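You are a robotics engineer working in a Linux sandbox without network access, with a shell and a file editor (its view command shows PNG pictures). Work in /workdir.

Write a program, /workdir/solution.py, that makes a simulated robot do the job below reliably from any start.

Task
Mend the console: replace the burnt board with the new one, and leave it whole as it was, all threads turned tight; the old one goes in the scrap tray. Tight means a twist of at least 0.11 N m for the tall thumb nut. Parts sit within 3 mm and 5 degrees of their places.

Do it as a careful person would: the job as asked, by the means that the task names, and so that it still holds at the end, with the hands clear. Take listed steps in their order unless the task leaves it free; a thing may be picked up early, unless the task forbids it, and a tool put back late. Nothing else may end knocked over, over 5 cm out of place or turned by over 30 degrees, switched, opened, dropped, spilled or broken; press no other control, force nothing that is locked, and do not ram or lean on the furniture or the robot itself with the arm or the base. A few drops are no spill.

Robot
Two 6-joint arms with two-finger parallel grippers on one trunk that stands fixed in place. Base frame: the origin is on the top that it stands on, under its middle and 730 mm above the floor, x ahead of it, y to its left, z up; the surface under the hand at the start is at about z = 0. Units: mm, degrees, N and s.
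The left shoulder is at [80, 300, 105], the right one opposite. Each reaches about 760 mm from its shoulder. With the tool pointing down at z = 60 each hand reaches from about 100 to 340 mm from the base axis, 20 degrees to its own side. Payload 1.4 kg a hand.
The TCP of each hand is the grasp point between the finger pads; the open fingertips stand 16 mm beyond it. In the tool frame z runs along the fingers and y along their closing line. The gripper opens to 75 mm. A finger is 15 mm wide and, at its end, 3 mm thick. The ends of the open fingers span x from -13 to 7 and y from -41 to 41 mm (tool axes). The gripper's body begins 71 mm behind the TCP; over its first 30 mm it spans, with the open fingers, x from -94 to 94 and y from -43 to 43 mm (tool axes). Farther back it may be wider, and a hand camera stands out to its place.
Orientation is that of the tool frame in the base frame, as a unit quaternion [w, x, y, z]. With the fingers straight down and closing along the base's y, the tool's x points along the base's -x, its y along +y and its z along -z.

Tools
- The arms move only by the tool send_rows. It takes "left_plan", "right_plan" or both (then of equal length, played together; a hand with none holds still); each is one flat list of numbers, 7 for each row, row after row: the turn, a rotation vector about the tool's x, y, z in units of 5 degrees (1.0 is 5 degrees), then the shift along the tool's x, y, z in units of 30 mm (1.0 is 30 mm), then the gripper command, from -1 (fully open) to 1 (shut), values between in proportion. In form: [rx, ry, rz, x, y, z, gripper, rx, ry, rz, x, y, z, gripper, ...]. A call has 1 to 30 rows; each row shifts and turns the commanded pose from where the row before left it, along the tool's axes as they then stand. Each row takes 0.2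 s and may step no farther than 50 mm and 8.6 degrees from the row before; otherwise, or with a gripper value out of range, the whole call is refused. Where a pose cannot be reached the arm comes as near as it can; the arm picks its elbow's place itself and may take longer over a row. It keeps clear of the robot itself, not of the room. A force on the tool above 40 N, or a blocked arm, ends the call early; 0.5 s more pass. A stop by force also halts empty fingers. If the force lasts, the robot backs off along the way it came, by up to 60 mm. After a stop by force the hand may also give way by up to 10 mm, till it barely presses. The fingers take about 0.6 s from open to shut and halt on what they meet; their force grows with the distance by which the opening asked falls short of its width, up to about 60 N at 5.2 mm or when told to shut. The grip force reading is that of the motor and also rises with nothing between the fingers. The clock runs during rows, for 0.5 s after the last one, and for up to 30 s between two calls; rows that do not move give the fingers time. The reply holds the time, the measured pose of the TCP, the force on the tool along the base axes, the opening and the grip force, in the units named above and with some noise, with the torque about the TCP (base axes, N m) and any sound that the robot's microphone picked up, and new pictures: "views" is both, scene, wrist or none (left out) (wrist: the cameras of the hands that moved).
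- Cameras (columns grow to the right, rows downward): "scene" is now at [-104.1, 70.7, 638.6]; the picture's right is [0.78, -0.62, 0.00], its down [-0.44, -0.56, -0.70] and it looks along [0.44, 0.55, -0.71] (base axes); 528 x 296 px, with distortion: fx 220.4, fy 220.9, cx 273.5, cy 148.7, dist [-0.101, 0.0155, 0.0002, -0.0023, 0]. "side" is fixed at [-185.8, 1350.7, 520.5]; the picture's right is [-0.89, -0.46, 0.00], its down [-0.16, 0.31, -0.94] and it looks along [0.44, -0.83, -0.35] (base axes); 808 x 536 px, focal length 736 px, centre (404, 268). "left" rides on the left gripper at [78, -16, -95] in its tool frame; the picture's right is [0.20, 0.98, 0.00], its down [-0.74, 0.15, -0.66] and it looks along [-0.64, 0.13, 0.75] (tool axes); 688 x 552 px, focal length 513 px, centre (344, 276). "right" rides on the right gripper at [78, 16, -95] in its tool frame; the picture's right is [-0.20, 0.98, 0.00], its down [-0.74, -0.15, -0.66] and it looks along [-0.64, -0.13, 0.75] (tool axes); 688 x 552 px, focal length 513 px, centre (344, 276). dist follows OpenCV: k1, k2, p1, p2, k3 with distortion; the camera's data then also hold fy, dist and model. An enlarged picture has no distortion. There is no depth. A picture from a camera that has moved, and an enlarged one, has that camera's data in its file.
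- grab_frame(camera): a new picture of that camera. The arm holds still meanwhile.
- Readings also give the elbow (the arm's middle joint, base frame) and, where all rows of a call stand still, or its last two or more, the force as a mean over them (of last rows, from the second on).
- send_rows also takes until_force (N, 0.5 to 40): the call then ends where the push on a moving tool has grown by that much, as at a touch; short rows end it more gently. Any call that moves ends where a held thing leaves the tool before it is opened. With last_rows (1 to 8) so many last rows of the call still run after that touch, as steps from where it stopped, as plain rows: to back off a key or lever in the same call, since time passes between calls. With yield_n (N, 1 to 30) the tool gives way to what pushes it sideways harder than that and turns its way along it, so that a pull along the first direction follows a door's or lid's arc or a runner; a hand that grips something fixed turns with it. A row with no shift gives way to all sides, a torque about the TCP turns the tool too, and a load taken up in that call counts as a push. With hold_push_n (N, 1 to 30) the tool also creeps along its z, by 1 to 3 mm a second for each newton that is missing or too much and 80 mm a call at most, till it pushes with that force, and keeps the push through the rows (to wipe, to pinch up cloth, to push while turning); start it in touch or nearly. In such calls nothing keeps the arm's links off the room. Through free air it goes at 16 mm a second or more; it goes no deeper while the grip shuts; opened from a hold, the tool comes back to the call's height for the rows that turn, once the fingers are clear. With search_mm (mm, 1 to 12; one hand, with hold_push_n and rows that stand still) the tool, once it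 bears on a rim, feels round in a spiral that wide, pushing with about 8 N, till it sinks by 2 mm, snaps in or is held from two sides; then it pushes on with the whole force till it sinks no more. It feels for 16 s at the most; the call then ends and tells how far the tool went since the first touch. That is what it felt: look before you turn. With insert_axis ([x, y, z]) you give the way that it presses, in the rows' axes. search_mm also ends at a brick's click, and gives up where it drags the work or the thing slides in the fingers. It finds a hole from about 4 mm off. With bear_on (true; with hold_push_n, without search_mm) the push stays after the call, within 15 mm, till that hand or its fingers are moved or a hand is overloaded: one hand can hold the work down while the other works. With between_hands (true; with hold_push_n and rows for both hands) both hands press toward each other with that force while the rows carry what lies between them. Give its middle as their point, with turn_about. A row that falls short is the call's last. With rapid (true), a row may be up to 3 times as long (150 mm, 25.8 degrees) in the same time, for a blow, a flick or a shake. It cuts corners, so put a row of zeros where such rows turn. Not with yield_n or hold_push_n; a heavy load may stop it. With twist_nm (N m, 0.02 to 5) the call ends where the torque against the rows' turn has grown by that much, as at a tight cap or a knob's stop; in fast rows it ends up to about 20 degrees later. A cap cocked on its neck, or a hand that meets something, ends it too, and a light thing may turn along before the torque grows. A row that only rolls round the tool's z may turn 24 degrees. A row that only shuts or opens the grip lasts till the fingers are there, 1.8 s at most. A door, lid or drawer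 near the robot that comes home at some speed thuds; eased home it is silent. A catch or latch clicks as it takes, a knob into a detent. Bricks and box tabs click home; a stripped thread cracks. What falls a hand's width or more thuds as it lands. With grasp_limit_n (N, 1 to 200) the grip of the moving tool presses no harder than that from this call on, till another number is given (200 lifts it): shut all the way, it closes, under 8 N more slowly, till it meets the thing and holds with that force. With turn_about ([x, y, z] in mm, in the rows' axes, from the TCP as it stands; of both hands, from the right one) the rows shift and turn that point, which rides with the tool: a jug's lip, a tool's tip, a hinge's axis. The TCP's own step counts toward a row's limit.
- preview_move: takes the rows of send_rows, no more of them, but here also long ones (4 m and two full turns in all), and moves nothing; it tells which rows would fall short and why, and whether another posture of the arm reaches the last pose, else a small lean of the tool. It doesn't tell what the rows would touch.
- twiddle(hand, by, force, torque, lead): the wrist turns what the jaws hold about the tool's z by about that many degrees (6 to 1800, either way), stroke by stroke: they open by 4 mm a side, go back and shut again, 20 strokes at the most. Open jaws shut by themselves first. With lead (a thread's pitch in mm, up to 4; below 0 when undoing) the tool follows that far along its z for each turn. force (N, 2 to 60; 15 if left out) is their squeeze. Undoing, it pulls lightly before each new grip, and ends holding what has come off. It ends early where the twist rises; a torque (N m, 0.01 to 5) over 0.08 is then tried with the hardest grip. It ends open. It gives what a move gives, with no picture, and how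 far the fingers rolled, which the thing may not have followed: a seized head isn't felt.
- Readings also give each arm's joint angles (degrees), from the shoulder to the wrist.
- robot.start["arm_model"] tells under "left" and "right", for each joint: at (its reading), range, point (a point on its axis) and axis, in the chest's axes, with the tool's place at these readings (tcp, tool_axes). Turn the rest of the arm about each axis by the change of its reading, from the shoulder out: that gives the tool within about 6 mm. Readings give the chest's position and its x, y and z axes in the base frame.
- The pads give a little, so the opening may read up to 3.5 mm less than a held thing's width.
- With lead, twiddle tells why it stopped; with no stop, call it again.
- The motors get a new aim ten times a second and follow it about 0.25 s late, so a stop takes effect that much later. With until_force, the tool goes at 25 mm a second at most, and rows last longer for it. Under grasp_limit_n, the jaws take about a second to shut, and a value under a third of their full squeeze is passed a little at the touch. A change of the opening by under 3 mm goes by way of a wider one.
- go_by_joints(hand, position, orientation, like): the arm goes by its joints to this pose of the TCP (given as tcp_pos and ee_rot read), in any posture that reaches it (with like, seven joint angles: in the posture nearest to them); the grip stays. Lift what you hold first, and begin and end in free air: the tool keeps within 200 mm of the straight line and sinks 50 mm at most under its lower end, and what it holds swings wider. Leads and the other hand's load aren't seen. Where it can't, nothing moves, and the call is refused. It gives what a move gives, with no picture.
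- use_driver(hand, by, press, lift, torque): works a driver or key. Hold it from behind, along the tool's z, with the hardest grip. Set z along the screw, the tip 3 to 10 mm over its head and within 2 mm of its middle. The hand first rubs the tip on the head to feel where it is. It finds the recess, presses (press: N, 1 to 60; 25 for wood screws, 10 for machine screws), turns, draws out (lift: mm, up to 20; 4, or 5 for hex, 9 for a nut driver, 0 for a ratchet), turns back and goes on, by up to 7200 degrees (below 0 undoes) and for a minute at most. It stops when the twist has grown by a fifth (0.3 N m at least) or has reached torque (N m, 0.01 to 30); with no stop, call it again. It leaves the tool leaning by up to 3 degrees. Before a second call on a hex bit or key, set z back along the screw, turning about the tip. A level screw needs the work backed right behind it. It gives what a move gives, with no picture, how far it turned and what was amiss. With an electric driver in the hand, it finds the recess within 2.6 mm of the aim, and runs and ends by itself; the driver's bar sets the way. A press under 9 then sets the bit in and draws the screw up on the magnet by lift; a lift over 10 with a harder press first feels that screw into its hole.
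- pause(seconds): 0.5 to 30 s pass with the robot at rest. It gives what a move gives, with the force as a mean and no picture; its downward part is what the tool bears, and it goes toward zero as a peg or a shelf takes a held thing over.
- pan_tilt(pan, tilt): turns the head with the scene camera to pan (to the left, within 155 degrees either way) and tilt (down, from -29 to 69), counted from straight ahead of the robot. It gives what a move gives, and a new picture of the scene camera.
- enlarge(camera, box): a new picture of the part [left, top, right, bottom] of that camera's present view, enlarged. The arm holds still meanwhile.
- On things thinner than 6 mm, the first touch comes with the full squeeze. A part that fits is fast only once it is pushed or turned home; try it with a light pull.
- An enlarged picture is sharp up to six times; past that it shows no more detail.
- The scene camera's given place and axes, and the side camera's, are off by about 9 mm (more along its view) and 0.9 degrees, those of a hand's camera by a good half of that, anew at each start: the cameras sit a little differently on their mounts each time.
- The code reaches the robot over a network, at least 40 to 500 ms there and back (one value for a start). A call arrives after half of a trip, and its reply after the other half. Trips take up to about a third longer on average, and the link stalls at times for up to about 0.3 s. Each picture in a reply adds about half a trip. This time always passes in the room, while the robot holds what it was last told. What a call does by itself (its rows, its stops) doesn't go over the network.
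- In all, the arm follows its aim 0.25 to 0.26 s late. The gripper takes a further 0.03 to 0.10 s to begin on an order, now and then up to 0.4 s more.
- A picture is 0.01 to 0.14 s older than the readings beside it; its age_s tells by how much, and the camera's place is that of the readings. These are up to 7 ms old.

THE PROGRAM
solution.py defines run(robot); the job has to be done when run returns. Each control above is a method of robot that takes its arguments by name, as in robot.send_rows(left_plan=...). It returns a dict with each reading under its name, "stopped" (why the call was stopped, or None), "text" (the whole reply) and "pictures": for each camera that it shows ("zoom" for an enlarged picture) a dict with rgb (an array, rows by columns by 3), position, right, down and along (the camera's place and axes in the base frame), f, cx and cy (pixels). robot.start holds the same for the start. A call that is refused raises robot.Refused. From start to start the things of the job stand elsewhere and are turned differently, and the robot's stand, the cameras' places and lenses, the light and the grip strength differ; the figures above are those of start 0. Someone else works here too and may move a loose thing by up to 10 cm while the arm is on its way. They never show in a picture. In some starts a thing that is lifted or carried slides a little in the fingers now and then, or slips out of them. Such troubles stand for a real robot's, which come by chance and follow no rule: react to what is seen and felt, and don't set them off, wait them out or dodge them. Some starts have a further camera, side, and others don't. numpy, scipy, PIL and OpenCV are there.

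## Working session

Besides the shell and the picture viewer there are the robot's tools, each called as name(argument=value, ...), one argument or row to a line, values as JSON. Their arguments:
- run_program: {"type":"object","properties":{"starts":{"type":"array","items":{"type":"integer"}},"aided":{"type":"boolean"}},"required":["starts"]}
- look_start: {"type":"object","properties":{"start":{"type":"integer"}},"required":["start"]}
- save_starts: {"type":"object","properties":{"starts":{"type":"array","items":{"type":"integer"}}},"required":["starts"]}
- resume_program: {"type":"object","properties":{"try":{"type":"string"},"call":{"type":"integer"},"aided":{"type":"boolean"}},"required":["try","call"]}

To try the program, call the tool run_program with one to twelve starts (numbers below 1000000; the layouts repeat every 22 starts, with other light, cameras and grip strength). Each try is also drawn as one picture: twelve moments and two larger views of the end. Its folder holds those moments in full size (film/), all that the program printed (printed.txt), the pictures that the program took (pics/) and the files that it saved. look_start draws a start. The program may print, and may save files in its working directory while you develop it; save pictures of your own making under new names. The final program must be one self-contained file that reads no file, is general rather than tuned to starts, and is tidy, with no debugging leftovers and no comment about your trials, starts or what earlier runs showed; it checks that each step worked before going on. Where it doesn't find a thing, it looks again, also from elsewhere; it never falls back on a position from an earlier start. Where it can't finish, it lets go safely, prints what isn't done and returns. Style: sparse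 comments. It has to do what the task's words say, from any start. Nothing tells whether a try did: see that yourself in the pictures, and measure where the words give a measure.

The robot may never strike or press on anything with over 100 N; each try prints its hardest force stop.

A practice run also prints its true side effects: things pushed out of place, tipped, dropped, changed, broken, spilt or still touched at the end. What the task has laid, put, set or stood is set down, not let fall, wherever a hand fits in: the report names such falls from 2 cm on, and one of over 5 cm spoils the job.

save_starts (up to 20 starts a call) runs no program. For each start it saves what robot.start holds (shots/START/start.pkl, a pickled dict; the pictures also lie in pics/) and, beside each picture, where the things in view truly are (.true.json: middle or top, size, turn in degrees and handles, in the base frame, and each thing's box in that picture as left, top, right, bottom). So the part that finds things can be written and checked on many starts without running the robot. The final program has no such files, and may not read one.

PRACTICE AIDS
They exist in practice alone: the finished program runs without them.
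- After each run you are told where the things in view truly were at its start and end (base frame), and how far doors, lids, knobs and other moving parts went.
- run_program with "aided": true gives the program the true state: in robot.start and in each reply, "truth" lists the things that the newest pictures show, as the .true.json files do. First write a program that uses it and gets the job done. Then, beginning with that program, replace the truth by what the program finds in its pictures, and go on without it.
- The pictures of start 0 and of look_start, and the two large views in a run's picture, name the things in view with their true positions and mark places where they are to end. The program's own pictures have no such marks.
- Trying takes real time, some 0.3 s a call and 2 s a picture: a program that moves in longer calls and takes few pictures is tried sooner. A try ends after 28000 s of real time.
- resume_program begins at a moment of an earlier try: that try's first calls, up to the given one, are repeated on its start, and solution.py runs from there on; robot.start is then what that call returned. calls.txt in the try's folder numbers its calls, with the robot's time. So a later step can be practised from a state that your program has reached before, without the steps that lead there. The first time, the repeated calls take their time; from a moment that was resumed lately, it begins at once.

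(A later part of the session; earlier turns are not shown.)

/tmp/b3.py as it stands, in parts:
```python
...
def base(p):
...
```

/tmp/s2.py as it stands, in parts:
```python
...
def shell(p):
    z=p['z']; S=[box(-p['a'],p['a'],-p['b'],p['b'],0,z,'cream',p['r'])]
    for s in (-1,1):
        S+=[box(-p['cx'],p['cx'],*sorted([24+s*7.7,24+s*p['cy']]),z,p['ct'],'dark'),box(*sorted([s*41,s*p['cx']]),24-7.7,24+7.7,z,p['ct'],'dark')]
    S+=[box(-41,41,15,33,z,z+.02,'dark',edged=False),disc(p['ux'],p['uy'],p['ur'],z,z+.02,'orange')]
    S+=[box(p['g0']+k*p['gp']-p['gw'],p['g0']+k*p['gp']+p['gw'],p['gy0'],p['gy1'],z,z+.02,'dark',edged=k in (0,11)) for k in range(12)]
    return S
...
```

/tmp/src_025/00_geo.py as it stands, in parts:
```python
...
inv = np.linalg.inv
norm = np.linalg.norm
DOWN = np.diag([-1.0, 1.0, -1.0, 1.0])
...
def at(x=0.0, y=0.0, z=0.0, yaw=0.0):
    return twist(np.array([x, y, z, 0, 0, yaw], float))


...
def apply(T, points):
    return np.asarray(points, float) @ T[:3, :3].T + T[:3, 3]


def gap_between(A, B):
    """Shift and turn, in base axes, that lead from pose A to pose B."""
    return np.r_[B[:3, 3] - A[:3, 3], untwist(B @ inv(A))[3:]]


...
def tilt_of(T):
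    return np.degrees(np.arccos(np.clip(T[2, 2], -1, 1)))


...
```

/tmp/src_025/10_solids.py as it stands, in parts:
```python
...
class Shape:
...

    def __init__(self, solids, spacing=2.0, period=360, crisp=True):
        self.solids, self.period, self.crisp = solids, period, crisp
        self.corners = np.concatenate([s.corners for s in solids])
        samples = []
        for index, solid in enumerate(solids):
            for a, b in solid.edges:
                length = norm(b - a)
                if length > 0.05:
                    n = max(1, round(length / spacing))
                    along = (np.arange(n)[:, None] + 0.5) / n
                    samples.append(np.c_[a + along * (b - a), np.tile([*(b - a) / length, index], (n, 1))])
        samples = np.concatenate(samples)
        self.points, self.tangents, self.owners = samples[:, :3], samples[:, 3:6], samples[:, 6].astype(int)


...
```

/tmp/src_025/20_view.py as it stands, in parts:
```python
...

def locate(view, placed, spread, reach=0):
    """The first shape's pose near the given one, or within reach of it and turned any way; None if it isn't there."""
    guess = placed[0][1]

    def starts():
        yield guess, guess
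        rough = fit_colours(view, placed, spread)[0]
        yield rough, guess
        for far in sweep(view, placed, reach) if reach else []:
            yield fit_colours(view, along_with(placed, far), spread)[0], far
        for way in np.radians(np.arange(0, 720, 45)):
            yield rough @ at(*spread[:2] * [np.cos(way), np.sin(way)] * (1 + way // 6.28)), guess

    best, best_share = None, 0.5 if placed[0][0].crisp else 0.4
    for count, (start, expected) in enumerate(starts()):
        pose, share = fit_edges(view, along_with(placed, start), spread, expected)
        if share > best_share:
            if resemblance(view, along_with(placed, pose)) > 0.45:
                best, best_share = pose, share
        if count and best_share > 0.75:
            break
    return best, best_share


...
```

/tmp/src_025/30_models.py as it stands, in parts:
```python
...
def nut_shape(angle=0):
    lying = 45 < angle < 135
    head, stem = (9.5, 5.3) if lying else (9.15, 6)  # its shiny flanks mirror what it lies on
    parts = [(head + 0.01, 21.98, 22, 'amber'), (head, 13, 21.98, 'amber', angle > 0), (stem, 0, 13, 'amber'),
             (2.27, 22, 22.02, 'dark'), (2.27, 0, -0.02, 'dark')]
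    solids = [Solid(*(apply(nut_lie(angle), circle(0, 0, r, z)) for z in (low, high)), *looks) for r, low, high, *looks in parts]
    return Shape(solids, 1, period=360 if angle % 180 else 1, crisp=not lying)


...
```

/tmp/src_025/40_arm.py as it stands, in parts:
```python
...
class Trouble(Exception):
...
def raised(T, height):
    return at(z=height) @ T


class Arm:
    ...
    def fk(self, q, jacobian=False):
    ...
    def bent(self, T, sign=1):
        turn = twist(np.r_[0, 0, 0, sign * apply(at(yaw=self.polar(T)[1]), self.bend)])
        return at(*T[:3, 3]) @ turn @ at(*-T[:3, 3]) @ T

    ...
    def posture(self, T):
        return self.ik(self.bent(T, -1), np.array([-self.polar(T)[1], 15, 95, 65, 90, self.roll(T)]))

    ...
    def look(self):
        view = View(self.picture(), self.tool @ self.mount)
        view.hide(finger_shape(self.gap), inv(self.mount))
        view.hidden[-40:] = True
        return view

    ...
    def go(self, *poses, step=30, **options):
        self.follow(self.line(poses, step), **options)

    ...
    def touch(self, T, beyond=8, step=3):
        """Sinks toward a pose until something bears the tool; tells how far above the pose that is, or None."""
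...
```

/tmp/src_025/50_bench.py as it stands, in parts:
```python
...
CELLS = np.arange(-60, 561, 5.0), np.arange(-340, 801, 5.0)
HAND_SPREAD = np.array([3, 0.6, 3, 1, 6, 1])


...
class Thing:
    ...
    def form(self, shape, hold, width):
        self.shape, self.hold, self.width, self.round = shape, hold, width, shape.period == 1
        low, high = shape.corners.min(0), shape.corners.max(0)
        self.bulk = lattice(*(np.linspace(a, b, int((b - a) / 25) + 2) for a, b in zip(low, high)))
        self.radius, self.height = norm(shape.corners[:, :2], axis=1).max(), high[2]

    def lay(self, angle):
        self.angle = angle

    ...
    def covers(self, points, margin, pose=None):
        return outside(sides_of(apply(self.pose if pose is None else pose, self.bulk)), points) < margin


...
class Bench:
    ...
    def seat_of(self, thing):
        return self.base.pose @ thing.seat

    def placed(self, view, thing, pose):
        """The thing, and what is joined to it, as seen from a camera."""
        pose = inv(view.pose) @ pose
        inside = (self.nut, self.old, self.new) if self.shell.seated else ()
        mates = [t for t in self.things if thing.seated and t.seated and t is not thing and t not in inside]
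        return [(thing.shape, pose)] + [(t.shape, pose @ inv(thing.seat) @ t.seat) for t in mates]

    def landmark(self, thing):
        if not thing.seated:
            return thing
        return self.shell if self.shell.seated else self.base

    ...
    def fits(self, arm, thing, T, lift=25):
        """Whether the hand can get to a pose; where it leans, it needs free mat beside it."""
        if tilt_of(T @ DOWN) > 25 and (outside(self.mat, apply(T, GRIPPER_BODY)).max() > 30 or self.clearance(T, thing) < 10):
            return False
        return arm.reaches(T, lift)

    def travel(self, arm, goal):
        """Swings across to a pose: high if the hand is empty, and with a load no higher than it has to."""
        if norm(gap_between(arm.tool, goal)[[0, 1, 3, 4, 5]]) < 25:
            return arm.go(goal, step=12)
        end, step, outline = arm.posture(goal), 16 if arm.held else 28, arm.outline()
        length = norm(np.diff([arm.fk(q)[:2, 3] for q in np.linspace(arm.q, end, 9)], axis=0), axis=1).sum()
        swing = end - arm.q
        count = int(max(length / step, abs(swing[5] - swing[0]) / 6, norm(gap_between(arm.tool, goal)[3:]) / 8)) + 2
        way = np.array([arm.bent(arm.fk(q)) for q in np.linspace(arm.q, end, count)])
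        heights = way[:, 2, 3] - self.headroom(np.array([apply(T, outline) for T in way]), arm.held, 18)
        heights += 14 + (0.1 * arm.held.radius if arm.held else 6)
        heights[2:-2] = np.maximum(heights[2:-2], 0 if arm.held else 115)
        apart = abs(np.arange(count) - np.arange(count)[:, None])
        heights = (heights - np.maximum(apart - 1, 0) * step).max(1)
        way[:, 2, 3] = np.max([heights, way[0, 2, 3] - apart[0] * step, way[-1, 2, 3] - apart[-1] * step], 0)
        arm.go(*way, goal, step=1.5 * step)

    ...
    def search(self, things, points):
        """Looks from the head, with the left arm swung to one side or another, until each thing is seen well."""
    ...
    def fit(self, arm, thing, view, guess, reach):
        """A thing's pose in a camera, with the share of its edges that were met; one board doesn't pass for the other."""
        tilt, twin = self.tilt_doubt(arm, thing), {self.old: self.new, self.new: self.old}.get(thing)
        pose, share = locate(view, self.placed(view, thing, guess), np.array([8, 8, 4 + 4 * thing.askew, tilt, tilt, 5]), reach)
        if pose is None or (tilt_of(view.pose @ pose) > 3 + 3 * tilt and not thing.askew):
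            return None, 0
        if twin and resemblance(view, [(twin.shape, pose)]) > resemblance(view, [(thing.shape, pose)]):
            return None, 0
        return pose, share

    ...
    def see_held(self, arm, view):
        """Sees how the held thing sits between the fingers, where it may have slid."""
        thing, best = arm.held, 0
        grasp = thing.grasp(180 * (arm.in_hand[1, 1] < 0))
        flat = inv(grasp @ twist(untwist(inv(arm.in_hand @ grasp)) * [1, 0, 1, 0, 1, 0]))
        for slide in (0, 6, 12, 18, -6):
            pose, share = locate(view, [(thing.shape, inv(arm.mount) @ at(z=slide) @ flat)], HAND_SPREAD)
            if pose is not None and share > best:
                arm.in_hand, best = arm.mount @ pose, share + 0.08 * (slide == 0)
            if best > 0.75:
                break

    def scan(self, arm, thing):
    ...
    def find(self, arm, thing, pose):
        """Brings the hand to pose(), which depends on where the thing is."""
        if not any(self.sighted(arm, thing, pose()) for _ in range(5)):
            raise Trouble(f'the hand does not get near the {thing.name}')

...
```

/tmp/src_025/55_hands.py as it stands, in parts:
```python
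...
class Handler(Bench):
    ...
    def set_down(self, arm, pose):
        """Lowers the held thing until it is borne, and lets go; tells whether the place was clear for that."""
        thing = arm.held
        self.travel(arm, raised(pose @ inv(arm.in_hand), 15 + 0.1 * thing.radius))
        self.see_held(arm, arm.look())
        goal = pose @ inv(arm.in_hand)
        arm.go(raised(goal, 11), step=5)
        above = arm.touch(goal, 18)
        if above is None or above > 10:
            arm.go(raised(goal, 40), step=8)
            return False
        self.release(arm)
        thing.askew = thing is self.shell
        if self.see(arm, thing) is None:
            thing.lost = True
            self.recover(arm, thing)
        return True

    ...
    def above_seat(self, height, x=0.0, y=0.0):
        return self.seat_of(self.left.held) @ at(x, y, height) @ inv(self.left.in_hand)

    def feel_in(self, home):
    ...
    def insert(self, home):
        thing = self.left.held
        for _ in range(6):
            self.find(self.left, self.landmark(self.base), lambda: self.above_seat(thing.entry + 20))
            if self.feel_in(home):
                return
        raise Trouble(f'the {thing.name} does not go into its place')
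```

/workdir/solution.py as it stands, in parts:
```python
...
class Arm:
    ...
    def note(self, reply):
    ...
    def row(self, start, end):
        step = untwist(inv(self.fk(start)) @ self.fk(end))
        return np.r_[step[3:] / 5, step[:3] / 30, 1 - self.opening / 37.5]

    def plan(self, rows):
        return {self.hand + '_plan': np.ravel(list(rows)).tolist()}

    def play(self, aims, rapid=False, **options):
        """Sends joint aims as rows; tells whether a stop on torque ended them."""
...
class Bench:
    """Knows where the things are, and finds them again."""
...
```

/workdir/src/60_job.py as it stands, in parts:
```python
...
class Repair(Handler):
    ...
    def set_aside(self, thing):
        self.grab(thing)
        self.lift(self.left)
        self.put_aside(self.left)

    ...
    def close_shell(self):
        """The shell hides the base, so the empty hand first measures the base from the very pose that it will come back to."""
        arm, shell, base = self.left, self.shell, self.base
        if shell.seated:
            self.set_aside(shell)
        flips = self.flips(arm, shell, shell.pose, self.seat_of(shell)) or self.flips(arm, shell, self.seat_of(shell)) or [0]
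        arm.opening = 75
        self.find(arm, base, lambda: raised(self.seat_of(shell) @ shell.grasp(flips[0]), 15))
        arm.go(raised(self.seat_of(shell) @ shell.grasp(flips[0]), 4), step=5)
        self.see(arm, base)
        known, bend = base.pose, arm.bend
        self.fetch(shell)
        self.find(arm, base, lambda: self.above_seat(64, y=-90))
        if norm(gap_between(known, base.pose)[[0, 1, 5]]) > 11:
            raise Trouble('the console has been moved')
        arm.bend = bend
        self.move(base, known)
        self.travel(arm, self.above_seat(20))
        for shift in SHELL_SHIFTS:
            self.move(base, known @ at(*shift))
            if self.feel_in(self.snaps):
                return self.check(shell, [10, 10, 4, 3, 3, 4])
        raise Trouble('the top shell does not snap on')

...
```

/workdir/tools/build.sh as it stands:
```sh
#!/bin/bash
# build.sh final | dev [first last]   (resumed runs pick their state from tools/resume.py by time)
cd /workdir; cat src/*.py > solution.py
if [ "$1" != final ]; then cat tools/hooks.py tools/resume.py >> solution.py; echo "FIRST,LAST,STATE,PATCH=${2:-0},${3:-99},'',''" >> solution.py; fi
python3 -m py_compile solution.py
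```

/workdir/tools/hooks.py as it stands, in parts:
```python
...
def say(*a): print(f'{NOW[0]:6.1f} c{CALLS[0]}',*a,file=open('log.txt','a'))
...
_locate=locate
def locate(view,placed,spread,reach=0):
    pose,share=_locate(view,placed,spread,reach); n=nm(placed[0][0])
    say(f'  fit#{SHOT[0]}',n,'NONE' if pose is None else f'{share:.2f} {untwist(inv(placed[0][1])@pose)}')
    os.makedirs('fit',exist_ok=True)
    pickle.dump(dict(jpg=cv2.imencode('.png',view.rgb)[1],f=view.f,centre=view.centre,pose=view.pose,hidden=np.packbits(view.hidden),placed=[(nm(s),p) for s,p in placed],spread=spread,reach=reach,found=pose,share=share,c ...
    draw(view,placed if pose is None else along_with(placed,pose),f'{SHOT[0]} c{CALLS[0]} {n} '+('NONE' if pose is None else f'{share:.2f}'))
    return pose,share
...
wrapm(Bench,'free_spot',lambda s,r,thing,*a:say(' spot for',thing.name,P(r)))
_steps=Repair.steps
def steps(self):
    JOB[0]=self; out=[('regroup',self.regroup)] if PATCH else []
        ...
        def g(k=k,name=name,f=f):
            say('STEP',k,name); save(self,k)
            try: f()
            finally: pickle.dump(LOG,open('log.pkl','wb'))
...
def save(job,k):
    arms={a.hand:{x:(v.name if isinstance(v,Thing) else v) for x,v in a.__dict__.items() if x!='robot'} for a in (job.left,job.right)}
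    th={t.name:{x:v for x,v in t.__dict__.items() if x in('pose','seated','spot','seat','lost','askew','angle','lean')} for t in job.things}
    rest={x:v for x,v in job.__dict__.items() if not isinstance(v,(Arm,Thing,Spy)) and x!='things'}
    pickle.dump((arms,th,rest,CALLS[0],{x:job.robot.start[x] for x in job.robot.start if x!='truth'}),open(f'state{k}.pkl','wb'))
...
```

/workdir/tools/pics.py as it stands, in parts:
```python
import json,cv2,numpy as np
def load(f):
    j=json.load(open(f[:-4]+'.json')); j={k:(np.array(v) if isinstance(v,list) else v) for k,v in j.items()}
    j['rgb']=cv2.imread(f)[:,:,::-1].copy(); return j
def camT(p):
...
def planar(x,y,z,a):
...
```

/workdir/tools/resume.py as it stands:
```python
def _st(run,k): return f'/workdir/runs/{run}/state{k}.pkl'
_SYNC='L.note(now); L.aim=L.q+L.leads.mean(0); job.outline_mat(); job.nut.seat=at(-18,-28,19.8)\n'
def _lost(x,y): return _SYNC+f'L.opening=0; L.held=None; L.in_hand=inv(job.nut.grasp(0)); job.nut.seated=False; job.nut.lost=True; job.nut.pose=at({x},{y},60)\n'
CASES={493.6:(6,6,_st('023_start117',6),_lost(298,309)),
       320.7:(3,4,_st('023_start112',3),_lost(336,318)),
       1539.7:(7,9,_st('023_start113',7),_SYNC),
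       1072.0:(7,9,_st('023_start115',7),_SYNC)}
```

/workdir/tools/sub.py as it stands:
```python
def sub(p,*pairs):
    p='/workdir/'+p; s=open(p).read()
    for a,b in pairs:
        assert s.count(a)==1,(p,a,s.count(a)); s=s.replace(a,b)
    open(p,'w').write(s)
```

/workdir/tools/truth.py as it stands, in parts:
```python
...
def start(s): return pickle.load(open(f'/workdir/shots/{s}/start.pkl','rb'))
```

View /workdir/view/a.png

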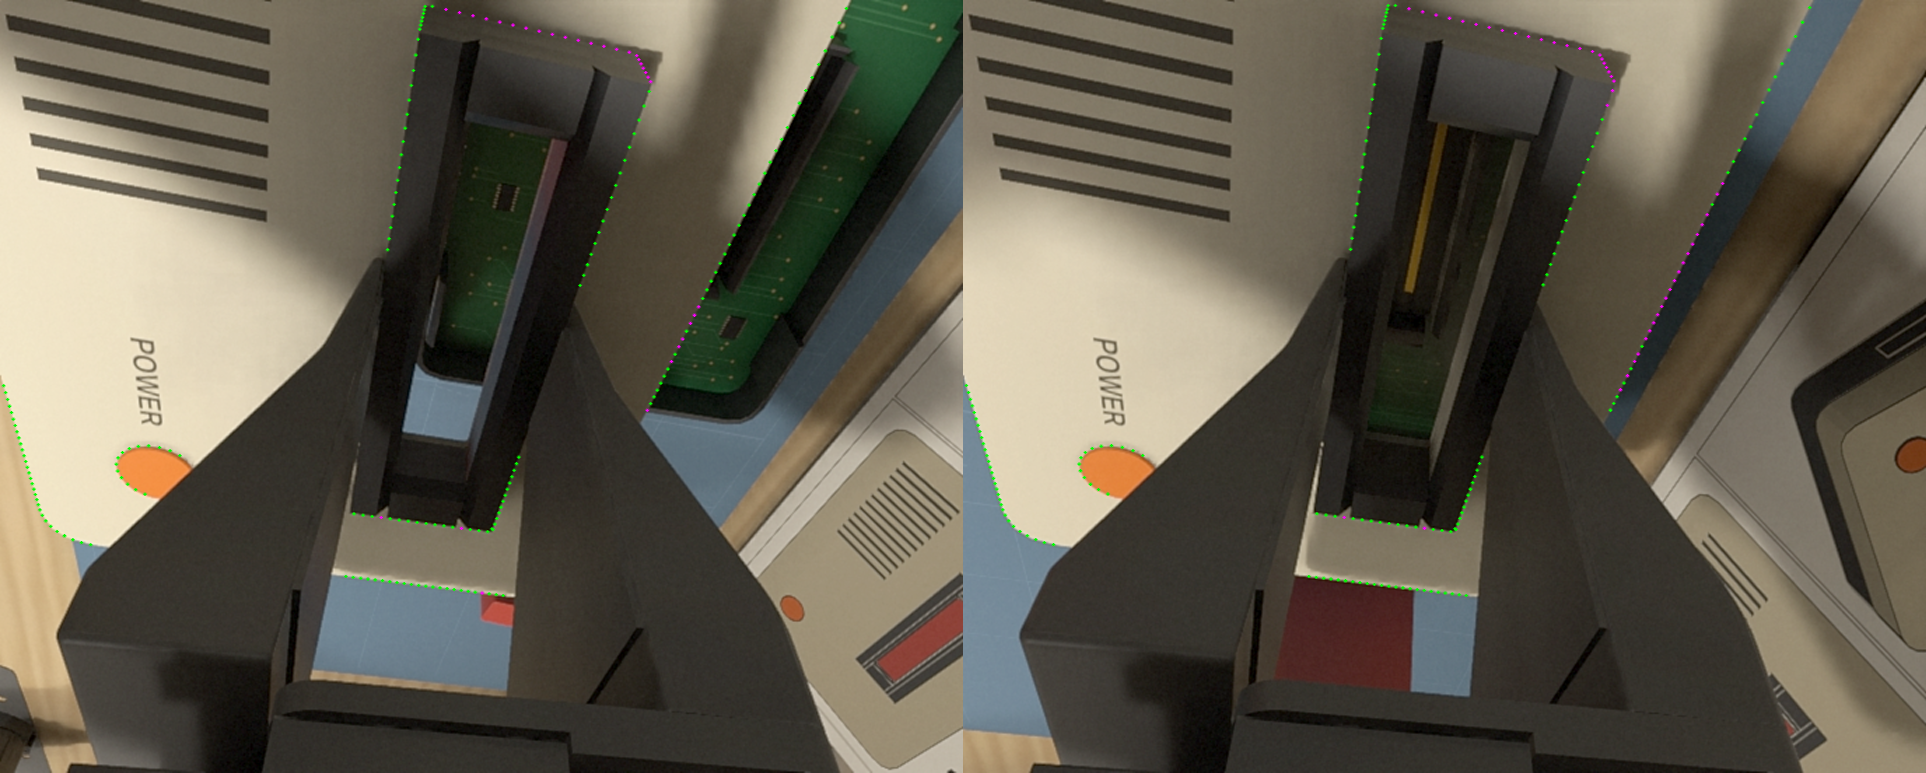

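```bash
cd /workdir && export OMP_NUM_THREADS=1 && PYTHONPATH=tools python3 - <<'E'
from sub import sub
sub('src/30_models.py',(", crisp=not lying)",")"),("""    lying = 45 < angle < 135
    head, stem = (9.5, 5.3) if lying else (9.15, 6)  # its shiny flanks mirror what it lies on
""","""    head, stem = (9.5, 5.3) if 45 < angle < 135 else (9.15, 6)  # on its side, the shiny flanks mirror the ground
"""))
sub('src/10_solids.py',
("def __init__(self, solids, spacing=2.0, period=360, crisp=True):\n        self.solids, self.period, self.crisp = solids, period, crisp","def __init__(self, solids, spacing=2.0, period=360):\n        self.solids, self.period = solids, period"))
sub('src/20_view.py',("best, best_share = None, 0.5 if placed[0][0].crisp else 0.4","best, best_share = None, least"),
("def locate(view, placed, spread, reach=0):","def locate(view, placed, spread, reach=0, least=0.5):"))
sub('tools/hooks.py',("def locate(view,placed,spread,reach=0):\n    pose,share=_locate(view,placed,spread,reach)","def locate(view,placed,spread,reach=0,least=.5):\n    pose,share=_locate(view,placed,spread,reach,least)"))
sub('src/50_bench.py',
("HAND_SPREAD = np.array([3, 0.6, 3, 1, 6, 1])\n",""),
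("""        self.radius, self.height = norm(shape.corners[:, :2], axis=1).max(), high[2]
""","""        self.radius, self.height = norm(shape.corners[:, :2], axis=1).max(), high[2]
        self.slack = 0 if hold is None else self.height - hold[2] + 6  # how far it can slide before it leaves the fingers
        self.berth = max(14, self.slack + 3) + 0.1 * self.radius
"""),
("heights += 14 + (0.1 * arm.held.radius if arm.held else 6)","heights += arm.held.berth if arm.held else 20"),
("""        pose, share = locate(view, self.placed(view, thing, guess), np.array([8, 8, 4 + 4 * thing.askew, tilt, tilt, 5]), reach)
""","""        spread = np.array([8, 8, 4 + 4 * thing.askew, tilt, tilt, 5])
        pose, share = locate(view, self.placed(view, thing, guess), spread, reach, 0.4 if thing.angle else 0.5)
"""),
('''        """Sees how the held thing sits between the fingers, where it may have slid."""''','''        """Sees how the held thing sits between the fingers, where it may have slid; tells whether it shows there."""'''),
("""        for slide in (0, 6, 12, 18, -6):
            pose, share = locate(view, [(thing.shape, inv(arm.mount) @ at(z=slide) @ flat)], HAND_SPREAD)
            if pose is not None and share > best:
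                arm.in_hand, best = arm.mount @ pose, share + 0.08 * (slide == 0)
            if best > 0.75:
                break
""","""        for slide, play in ((0, 3), *((share * thing.slack, 0.45 * thing.slack) for share in (0.4, 0.8, -0.2))):
            guess = inv(arm.mount) @ at(z=slide) @ flat
            pose, share = locate(view, [(thing.shape, guess)], np.array([play, 0.6, play, 1, 2 + 1.4 * play, 1]), least=0.42)
            if pose is not None and share > best:
                arm.in_hand, best = arm.mount @ pose, share + 0.08 * (slide == 0)
            if best > 0.75:
                break
        return best > 0
"""))
sub('src/55_hands.py',
("""        self.travel(arm, raised(pose @ inv(arm.in_hand), 15 + 0.1 * thing.radius))
        self.see_held(arm, arm.look())
        goal = pose @ inv(arm.in_hand)
        arm.go(raised(goal, 11), step=5)
        above = arm.touch(goal, 18)
        if above is None or above > 10:
            arm.go(raised(goal, 40), step=8)
            return False
""","""        self.travel(arm, raised(pose @ inv(arm.in_hand), thing.berth))
        doubt = 10 if self.see_held(arm, arm.look()) else max(thing.slack, 10)
        goal = pose @ inv(arm.in_hand)
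        if tilt_of(goal @ DOWN) > 15 and not self.fits(arm, thing, goal):
            return False
        arm.go(raised(goal, doubt + 1), step=5)
        above = arm.touch(goal, 18)
        if above is None or above > doubt:
            arm.go(raised(goal, 30 + doubt), step=8)
            return False
"""),
("""            self.find(self.left, self.landmark(self.base), lambda: self.above_seat(thing.entry + 20))
""","""            self.find(self.left, self.landmark(self.base), lambda: self.above_seat(thing.entry + max(20, thing.slack)))
            if tilt_of(self.above_seat(0) @ DOWN) > 15:
                raise Trouble(f'the {thing.name} has swung round in the fingers')
"""))
sub('src/60_job.py',("""        if shell.seated:
            self.set_aside(shell)
""","""        if shell.covers(apply(base.pose, base.bulk), 0).any():
            self.set_aside(shell)
"""))
E
python3 - <<'E'
import sys; sys.path.insert(0,'/workdir/tools'); exec(open('/workdir/tools/dev.py').read())
class R: pass
r=R(); r.start=pickle.load(open('/workdir/runs/025_start127/state7.pkl','rb'))[4]
j=Repair(r)
for t in j.things: print(t.name,round(t.slack,1),round(t.berth,1))
E
sed -n '/STEP 6/,/STEP 7/p' runs/025_start133/log.txt | grep -v " mv \|fit#\|grip" | sed 's/  */ /g; s/\[ /[/g' | cut -c1-130 | head -50
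```

```text
console 0 25.2
top shell 11.3 25.5
cartridge 27.0 33.8
thumb nut 12.7 16.6
burnt board 11.1 17.6
new board 11.1 17.6
scrap tray 0 21.7
 497.8 c273 STEP 6 turn the thumb nut tight
 497.8 c273 > stand_up thumb nut
 500.8 c275 see thumb nut [431.1 421.5 7.9 107. ] 4.4 bend [1.2 -0.8]
 502.9 c277 see thumb nut [431.6 422.6 6.8 106.4] 1.4 bend [1.2 -0.8]
 513.3 c285 > insert 
 516.0 c286 ! send_rows {'stopped': 'stopped in row 10 (left hand): the held thing left the tool; the commanded pose is now the me
 516.9 c287 TROUBLE the thumb nut has slipped from the fingers ['start_nut', 'insert', 'find', '<genexpr>', 'sighted', 'travel', '
 516.9 c287 > regroup
 516.9 c287 > recover left thumb nut
 519.8 c289 > hunt left thumb nut
 522.3 c291 see thumb nut [419. 422.8 4.2 74.5] 0.9 bend [1.2 -0.8]
 522.3 c291 SCAN thumb nut True 77.0 [419. 422.8 4.2 74.5]
 522.3 c291 STEP 6 turn the thumb nut tight
 522.3 c291 > stand_up thumb nut
 530.0 c293 see thumb nut [412.7 422.6 6.4 75.4] 6.4 bend [1.2 -0.8]
 532.6 c295 see thumb nut [416.8 423.5 6.6 78.1] 5.0 bend [1.2 -0.8]
 539.9 c300 > put_aside left
 539.9 c300 spot for thumb nut [420. 510. 6. -61.3]
 549.1 c302 HELD off [150.9 -128.2 -5. -1. 0.1 -168. ] inhand [6.8 0.4 2.4 0.3 -34.2 -0.1]
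 560.7 c309 touch -3.300492487897195
 564.6 c313 see thumb nut [420. 513.2 4.3 -60.6] 2.6 bend [1.2 -0.8]
 564.6 c313 > hunt left thumb nut
 569.6 c315 see thumb nut [418.4 510.3 7.9 -61.2] 0.6 bend [1.2 -0.8]
 569.6 c315 SCAN thumb nut True 77.0 [418.4 510.3 7.9 -61.2]
 577.7 c317 see thumb nut [413.6 509.6 3.8 -62. ] 4.9 bend [1.2 -0.8]
 582.1 c320 see thumb nut [415.7 512.2 2.5 -61.8] 3.4 bend [1.2 -0.8]
 591.4 c327 > put_aside left
 591.4 c327 spot for thumb nut [450. 555. 6. -45.2]
 597.0 c329 HELD off [188.4 -169.8 -2.9 -1.2 0.3 -152.4] inhand [-5.9 0.1 3.6 0. 33.2 0. ]
 604.3 c334 touch 4.304871787115641
 608.2 c338 see thumb nut [447.7 556.1 12.6 -48.1] 4.1 bend [1.2 -0.8]
 608.2 c338 > hunt left thumb nut
 613.3 c340 see thumb nut [445.5 553. 7.3 -49.1] 0.7 bend [1.2 -0.8]
 613.3 c340 SCAN thumb nut True 0.0 [445.5 553. 7.3 -49.1]
 622.0 c342 see thumb nut [445.1 556.1 8.2 -49.9] 3.1 bend [1.2 -0.8]
 624.4 c344 see thumb nut [444.8 556. 7.8 -50.1] 0.4 bend [1.2 -0.8]
 634.0 c351 > insert 
 638.5 c353 HELD off [-0.1 0.6 21. 0.9 -0.4 0.2] inhand [-0.4 0. -0.3 0.2 0.1 0. ]
 638.5 c353 see console [349.1 291.1 5.1 -132.1] 2.4 bend [1.2 -0.8]
 638.5 c353 > feel_in 
 642.7 c355 HELD off [0.3 -0.6 19.2 -0.3 -0.1 0.4] inhand [-0.5 0.1 -0.2 0.2 0.2 0. ]
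 642.7 c355 see console [349.5 290.7 4.9 -132.1] 0.6 bend [1.2 -0.8]
 646.5 c357 HELD off [-0.7 -1.1 10.4 0.2 -0. -0.1] inhand [-0.6 0.1 0. 0.3 0.1 -0. ]
 646.5 c357 see console [349.9 290.8 5. -132. ] 0.5 bend [1.2 -0.8]
 648.9 c359 HELD off [0.3 -0.7 7.2 -0.1 0.1 0.1] inhand [-0.5 0.1 -0.1 0.4 0.1 -0. ]
 648.9 c359 see console [349.8 291.6 5.1 -131.9] 0.9 bend [1.2 -0.8]
 651.4 c361 HELD off [0.5 -0.5 6.4 -0.2 -0.1 0.1] inhand [-0.6 0.1 -0.1 0.4 0.1 -0. ]
 651.4 c361 see console [350.2 293. 5.4 -131.8] 1.4 bend [1.2 -0.8]
 674.1 c370 see console [348.9 292.6 5.5 -132.2] 1.4 bend [1.2 -0.8]
 697.3 c380 see console [348.8 292.6 5.4 -132.1] 0.2 bend [1.2 -0.8]
```

```bash
cd /workdir && export OMP_NUM_THREADS=1 && python3 - <<'E'
import sys; sys.path.insert(0,'/workdir/tools'); exec(open('/workdir/tools/dev.py').read())
class R: pass
r=R(); r.start=pickle.load(open('/workdir/runs/025_start127/state7.pkl','rb'))[4]
j=Repair(r); L=j.left
for x,y,yaw in ((453,300,-86),(438,278,-91),(422,238,-124),(398,216,-89)):
  for z in (131,143,151,158,165):
    T=at(x,y,z,yaw+180)@DOWN; F=L.fk(L.posture(T)); print(x,y,z,gap_between(T,F))
E
grep -h "cartridge\|HELD" runs/025_start125/log.txt | tail -22 | cut -c1-140
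```

```text
453 300 131 [-0. -0. -0. -0. -0.  0.]
453 300 143 [-0.   -0.   -0.01 -0.   -0.4   0.03]
453 300 151 [-0.01 -0.   -0.02 -0.02 -1.69  0.11]
453 300 158 [-0.02 -0.   -0.04 -0.04 -2.83  0.19]
453 300 165 [-0.03 -0.   -0.06 -0.05 -3.98  0.27]
438 278 131 [-0. -0. -0. -0. -0.  0.]
438 278 143 [-0. -0. -0. -0. -0.  0.]
438 278 151 [-0.   -0.   -0.01 -0.05 -0.67  0.04]
438 278 158 [-0.01 -0.   -0.03 -0.13 -1.85  0.11]
438 278 165 [-0.02 -0.   -0.05 -0.22 -3.04  0.19]
422 238 131 [-0.  0. -0. -0. -0.  0.]
422 238 143 [-0.  0. -0. -0. -0.  0.]
422 238 151 [-0.01  0.   -0.02 -0.25 -1.35  0.08]
422 238 158 [-0.02  0.   -0.04 -0.47 -2.56  0.15]
422 238 165 [-0.03  0.   -0.06 -0.7  -3.78  0.23]
398 216 131 [-0.  0. -0. -0. -0.  0.]
398 216 143 [-0.  0. -0. -0. -0.  0.]
398 216 151 [-0.  0. -0. -0. -0.  0.]
398 216 158 [-0.  0. -0. -0. -0.  0.]
398 216 165 [-0.    0.   -0.01 -0.16 -0.59  0.02]
 739.7 c427   fit#127 cartridge 0.80 [ 0.  -0.  -0.  -0.1 -0.  -0. ]
 739.7 c427   HELD off [ 1.   2.6 49.   2.9 -0.3 -0.1] inhand [ 1.3 -0.1 -0.1 -0.1  0.3 -0. ]
 741.1 c429   fit#129 cartridge 0.78 [-0.  -0.1  0.  -0.1  0.  -0. ]
 741.1 c429   HELD off [ 0.7  5.6 50.9  3.5 -0.4 -0.3] inhand [ 1.3 -0.1 -0.1 -0.1  0.3 -0. ]
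 760.9 c443   fit#131 cartridge 0.94 [-0.  -0.1  0.  -0.1  0.   0.1]
 760.9 c443   HELD off [-0.4  5.3 63.8  5.3 -0.4 -0.6] inhand [ 1.3 -0.1 -0.1 -0.1  0.2  0.1]
 762.2 c445   fit#133 cartridge 0.85 [-0.   0.  -0.  -0.   0.   0.1]
 762.2 c445   HELD off [-1.5  2.9 61.9  4.6 -0.3 -0.2] inhand [ 1.3 -0.  -0.1 -0.   0.2  0.1]
 763.6 c447   fit#135 cartridge 0.83 [ 0.  0. -0. -0. -0.  0.]
 763.6 c447   HELD off [ 1.5  5.5 49.4  3.4 -0.2 -0.5] inhand [ 1.3 -0.  -0.1 -0.   0.2  0. ]
 764.9 c449   fit#137 cartridge 0.76 [ 0.  0. -0. -0. -0. -0.]
 764.9 c449   HELD off [-0.2  5.2 49.3  3.7 -0.3 -0. ] inhand [ 1.3 -0.1 -0.1 -0.   0.2 -0. ]
 766.2 c451   fit#139 cartridge 0.78 [ 0.   0.1 -0.   0.  -0.  -0. ]
 766.2 c451   HELD off [ 0.7  3.4 49.4  3.2 -0.3 -0.5] inhand [ 1.3 -0.  -0.1  0.   0.3 -0. ]
 767.6 c453   fit#141 cartridge 0.79 [-0.   0.1  0.   0.   0.  -0. ]
 767.6 c453   HELD off [ 0.3  3.3 49.1  3.1 -0.2 -0.4] inhand [ 1.3 -0.  -0.1  0.   0.3 -0. ]
 768.9 c455   fit#143 cartridge 0.84 [-0.  0.  0. -0.  0. -0.]
 768.9 c455   HELD off [ 0.6  3.6 49.2  3.2 -0.3 -0.2] inhand [ 1.3 -0.  -0.1 -0.   0.2 -0. ]
 770.2 c457   fit#145 cartridge 0.83 [ 0.  0. -0.  0. -0. -0.]
 770.2 c457   HELD off [ 0.5  3.7 49.   3.3 -0.3 -0.2] inhand [ 1.3 -0.  -0.1  0.   0.2 -0. ]
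 786.8 c466   fit#148 cartridge 0.86 [-0.9  0.3  0.4  0.3  0.4  0.3]
 786.8 c466   MISFIT cartridge [-0.9  0.3  0.4  0.3  0.4  0.3]
```

```bash
cd /workdir && PYTHONPATH=tools python3 - <<'E'
from sub import sub
sub('src/55_hands.py',("""        return self.seat_of(self.left.held) @ at(x, y, height) @ inv(self.left.in_hand)
""",'''        """The tool's pose that brings the held thing's foot there, even where the tool has to lean."""
        arm = self.left
        foot = self.seat_of(arm.held) @ at(x, y, height)
        reached = arm.bent(arm.fk(arm.posture(foot @ inv(arm.in_hand)))) @ arm.in_hand
        return at(*(foot - reached)[:3, 3]) @ foot @ inv(arm.in_hand)
'''))
E
cat > tools/digest.py <<'E'
import sys,glob,re,pickle,numpy as np
for d in sorted(glob.glob(f'/workdir/runs/{sys.argv[1]}_*')):
    step=-1; feel={}; regr={}; mis=[]; fmax=(0,0); tw=[]; tr=[]; hunts={}; none={}
    for l in open(d+'/log.txt'):
        if 'STEP' in l: step=int(l.split('STEP')[1].split()[0])
        if '> feel_in' in l: feel[step]=feel.get(step,0)+1
        if '> regrip' in l: regr[step]=regr.get(step,0)+1
        if '> hunt' in l and step>0 and 'tray' not in l: hunts[step]=hunts.get(step,0)+1
        if ' see ' in l and ' None ' in l: none[step]=none.get(step,0)+1
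        if 'MISFIT' in l: v=re.findall(r'-?\d+\.\d*',l.split('MISFIT')[1]); mis.append(l.split('MISFIT')[1].split('[')[0].split()[-1][:4]+':'+(f'{np.hypot(float(v[0]),float(v[1])):.1f}/{float(v[2]):.1f}' if v else 'None'))
        if 'TROUBLE' in l or 'CRASH' in l: tr.append(f'{step}:'+l.split('TROUBLE')[-1].split('[')[0].strip()[4:])
        m=re.search(r'F \[(.*?)\] M (\S+)',l)
        if m:
            fmax=max(fmax,(round(np.linalg.norm(np.array(m[1].split(),float))),step))
            if step==6 and 'mv stroke 1 ' in l: tw.append(float(m[2]))
    print(d[-12:].replace('start',''),l.split()[0],'feel',feel,'regrip',regr,'F',fmax,'tw',len(tw),tw[-3:],*mis,*(['hunt',hunts] if hunts else []),*(['none',none] if none else []),*tr[:4])
E
python3 tools/digest.py 025
```

```text
025_122 810.7 feel {5: 1, 6: 1, 7: 1, 8: 1} regrip {3: 10, 6: 10} F (19, 7) tw 9 [0.11, 0.28, 0.25] boar:0.7/0.5 nut:0.6/0.7 shel:1.4/0.2 cart:0.4/-0.1
025_123 748.0 feel {5: 1, 6: 1, 7: 1, 8: 1} regrip {3: 10, 6: 10} F (14, 7) tw 5 [0.19, 0.24, 0.27] boar:0.1/0.6 nut:0.4/0.9 shel:1.1/1.6 cart:0.4/0.2 none {5: 1}
025_124 790.6 feel {5: 1, 6: 1, 7: 1, 8: 1} regrip {3: 10, 6: 10} F (21, 8) tw 5 [0.21, 0.24, 0.25] boar:0.5/0.5 nut:0.2/0.5 shel:1.4/1.4 cart:0.7/-0.5
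025_125 793.1 feel {5: 1, 6: 1, 7: 1, 8: 2} regrip {3: 10, 6: 10} F (14, 7) tw 8 [0.22, 0.25, 0.23] boar:0.5/1.1 nut:0.0/0.4 shel:0.6/0.2 cart:0.9/0.4
025_126 895.8 feel {5: 1, 6: 1, 7: 1, 8: 1} regrip {3: 10, 6: 10} F (15, 7) tw 7 [0.21, 0.23, 0.3] boar:0.8/0.6 nut:0.2/0.2 shel:2.9/1.3 cart:0.1/-0.3
025_127 1368.6 feel {5: 1, 6: 1} regrip {3: 10, 6: 10} F (10, 3) tw 7 [0.2, 0.21, 0.25] boar:0.6/0.8 nut:1.0/0.3 hunt {7: 6} none {7: 50} 7:top shell has slipped from the fingers 7:hand does not find the console 7:hand does not find the console 7:hand does not find the console
025_128 791.6 feel {5: 1, 6: 1, 7: 1, 8: 1} regrip {3: 10, 6: 10} F (18, 7) tw 9 [0.17, 0.25, 0.25] boar:0.4/0.4 nut:1.1/1.3 shel:1.1/1.2 cart:0.6/-0.5
025_129 797.5 feel {5: 1, 6: 1, 7: 1, 8: 1} regrip {3: 10, 6: 10} F (15, 7) tw 10 [0.23, 0.22, 0.25] boar:1.0/0.6 nut:0.4/1.0 shel:1.9/0.1 cart:0.4/-0.5
025_130 918.3 feel {5: 1, 6: 1, 7: 1, 8: 1} regrip {3: 10, 6: 10} F (15, 8) tw 10 [0.22, 0.25, 0.25] boar:0.9/0.3 nut:0.1/0.1 shel:1.6/0.4 cart:0.4/-0.4
025_131 1088.0 feel {5: 1, 6: 1} regrip {3: 10, 6: 10} F (10, 3) tw 5 [0.17, 0.23, 0.24] boar:0.9/0.6 nut:1.5/1.1 hunt {7: 6} none {7: 20} 7:top shell has slipped from the fingers 7:console is nowhere to be seen 7:console is nowhere to be seen 7:console is nowhere to be seen
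025_132 799.7 feel {5: 1, 6: 1, 7: 2, 8: 1} regrip {3: 10, 6: 10} F (19, 7) tw 5 [0.25, 0.23, 0.25] boar:0.2/0.7 nut:0.6/0.9 shel:2.2/1.5 cart:0.4/-0.4
025_133 1413.7 feel {5: 1, 6: 1, 7: 1, 8: 1} regrip {3: 10, 6: 10} F (30, 8) tw 6 [0.17, 0.23, 0.26] boar:0.5/0.6 nut:0.7/0.7 shel:1.9/0.0 hunt {1: 1, 6: 3, 8: 1} none {1: 1, 8: 42} 6:thumb nut has slipped from the fingers 8:hand does not find the top shell 8:e is no clear place for the cartridge 8:e is no clear place for the cartridge
```

```bash
cd /workdir && cat > tools/slides.py <<'E'
import sys,glob,re,numpy as np
for d in sorted(sum((glob.glob(f'/workdir/runs/{a}_*') for a in sys.argv[1:]),[])):
    step=-1; ev=[]; seen=set(); name=''
    for l in open(d+'/log.txt'):
        if 'STEP' in l: step=int(l.split('STEP')[1].split()[0])
        m=re.search(r'fit#(\d+) (.*?) (NONE|0\.\d+|1\.00)',l)
        if m: name=m[2]
        if 'HELD' in l and 'inhand' in l:
            v=np.array(re.findall(r'-?\d+\.\d*',l.split('inhand')[1]),float)
            if abs(v[2])>3.5 and step not in seen and '@' not in name: seen.add(step); ev.append(f'{l.split()[0]}s step{step} slide {name} {v[[0,2,4]]}')
        if 'left the tool' in l: ev.append(f'{l.split()[0]}s step{step} DROP')
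    if ev: print(d[-12:],ev)
E
python3 tools/slides.py 019 020 021 022 023 024 025
```

```text
021_start109 ['294.7s step4 DROP']
s/021_start5 ['37.0s step2 DROP']
023_start110 ['395.7s step6 DROP', '741.2s step8 slide cartridge [-5.  -7.8  2.8]']
023_start111 ['403.8s step5 slide new board [0.7 4.2 0.4]']
023_start112 ['319.8s step3 DROP']
023_start117 ['492.4s step6 DROP']
023_start119 ['504.1s step6 slide thumb nut [ 0.7 -3.6  1.7]']
025_start127 ['55.6s step1 slide cartridge [-0.3 -5.1  2.4]', '715.1s step7 DROP']
025_start128 ['415.6s step5 slide new board [ 1.3 -7.8 -0.5]']
025_start129 ['96.1s step2 slide top shell [-0.6 -4.1  0.4]']
025_start131 ['90.9s step2 slide top shell [ -0.  -11.4   0.9]', '770.0s step7 slide top shell [ 0.5 -8.5  0.1]', '773.1s step7 DROP']
025_start133 ['516.0s step6 DROP']
```

```bash
cd /workdir && export OMP_NUM_THREADS=1 && PYTHONPATH=tools python3 - <<'E'
from sub import sub
sub('tools/hooks.py',("_steps=Repair.steps\n","""DROP=[]; STEPNO=[-1]; RNG=[None]; _travel=Bench.travel
def travel(self,arm,goal):
    if RNG[0] is None: RNG[0]=np.random.default_rng(int(abs(self.robot.start['left_tcp_pos'][0]*1e4+self.robot.start['right_tcp_pos'][1]*10)))
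    if not(arm.held and STEPNO[0] in DROP and norm(gap_between(arm.tool,goal)[:2])>40): return _travel(self,arm,goal)
    DROP.remove(STEPNO[0]); play=arm.play
    def spoilt(aims,**k):
        del arm.play; aims=list(aims); n=min(int(RNG[0].uniform(.1,1)*len(aims))+2,30,len(aims)); rows=[]
        for i,aim in enumerate(aims[:n]):
            if i==n-2: arm.opening=arm.held.width+8
            rows.append(arm.row(arm.aim,aim)); arm.aim=aim
        say('INJECTED drop',arm.held.name,n,len(aims)); arm.note(self.robot.send_rows(**arm.plan(rows),views='none')); arm.go.__self__.opening=0
        arm.play([arm.aim]*3)
    arm.play=spoilt; return _travel(self,arm,goal)
Bench.travel=travel
_steps=Repair.steps
"""),("say('STEP',k,name); save(self,k)","say('STEP',k,name); STEPNO[0]=k; save(self,k)"))
E
tools/build.sh dev && echo "DROP+=[2,3,4,5,6,7]" >> solution.py; rm -rf /tmp/src_026; cp -r src /tmp/src_026
```

```text
(no output)
```

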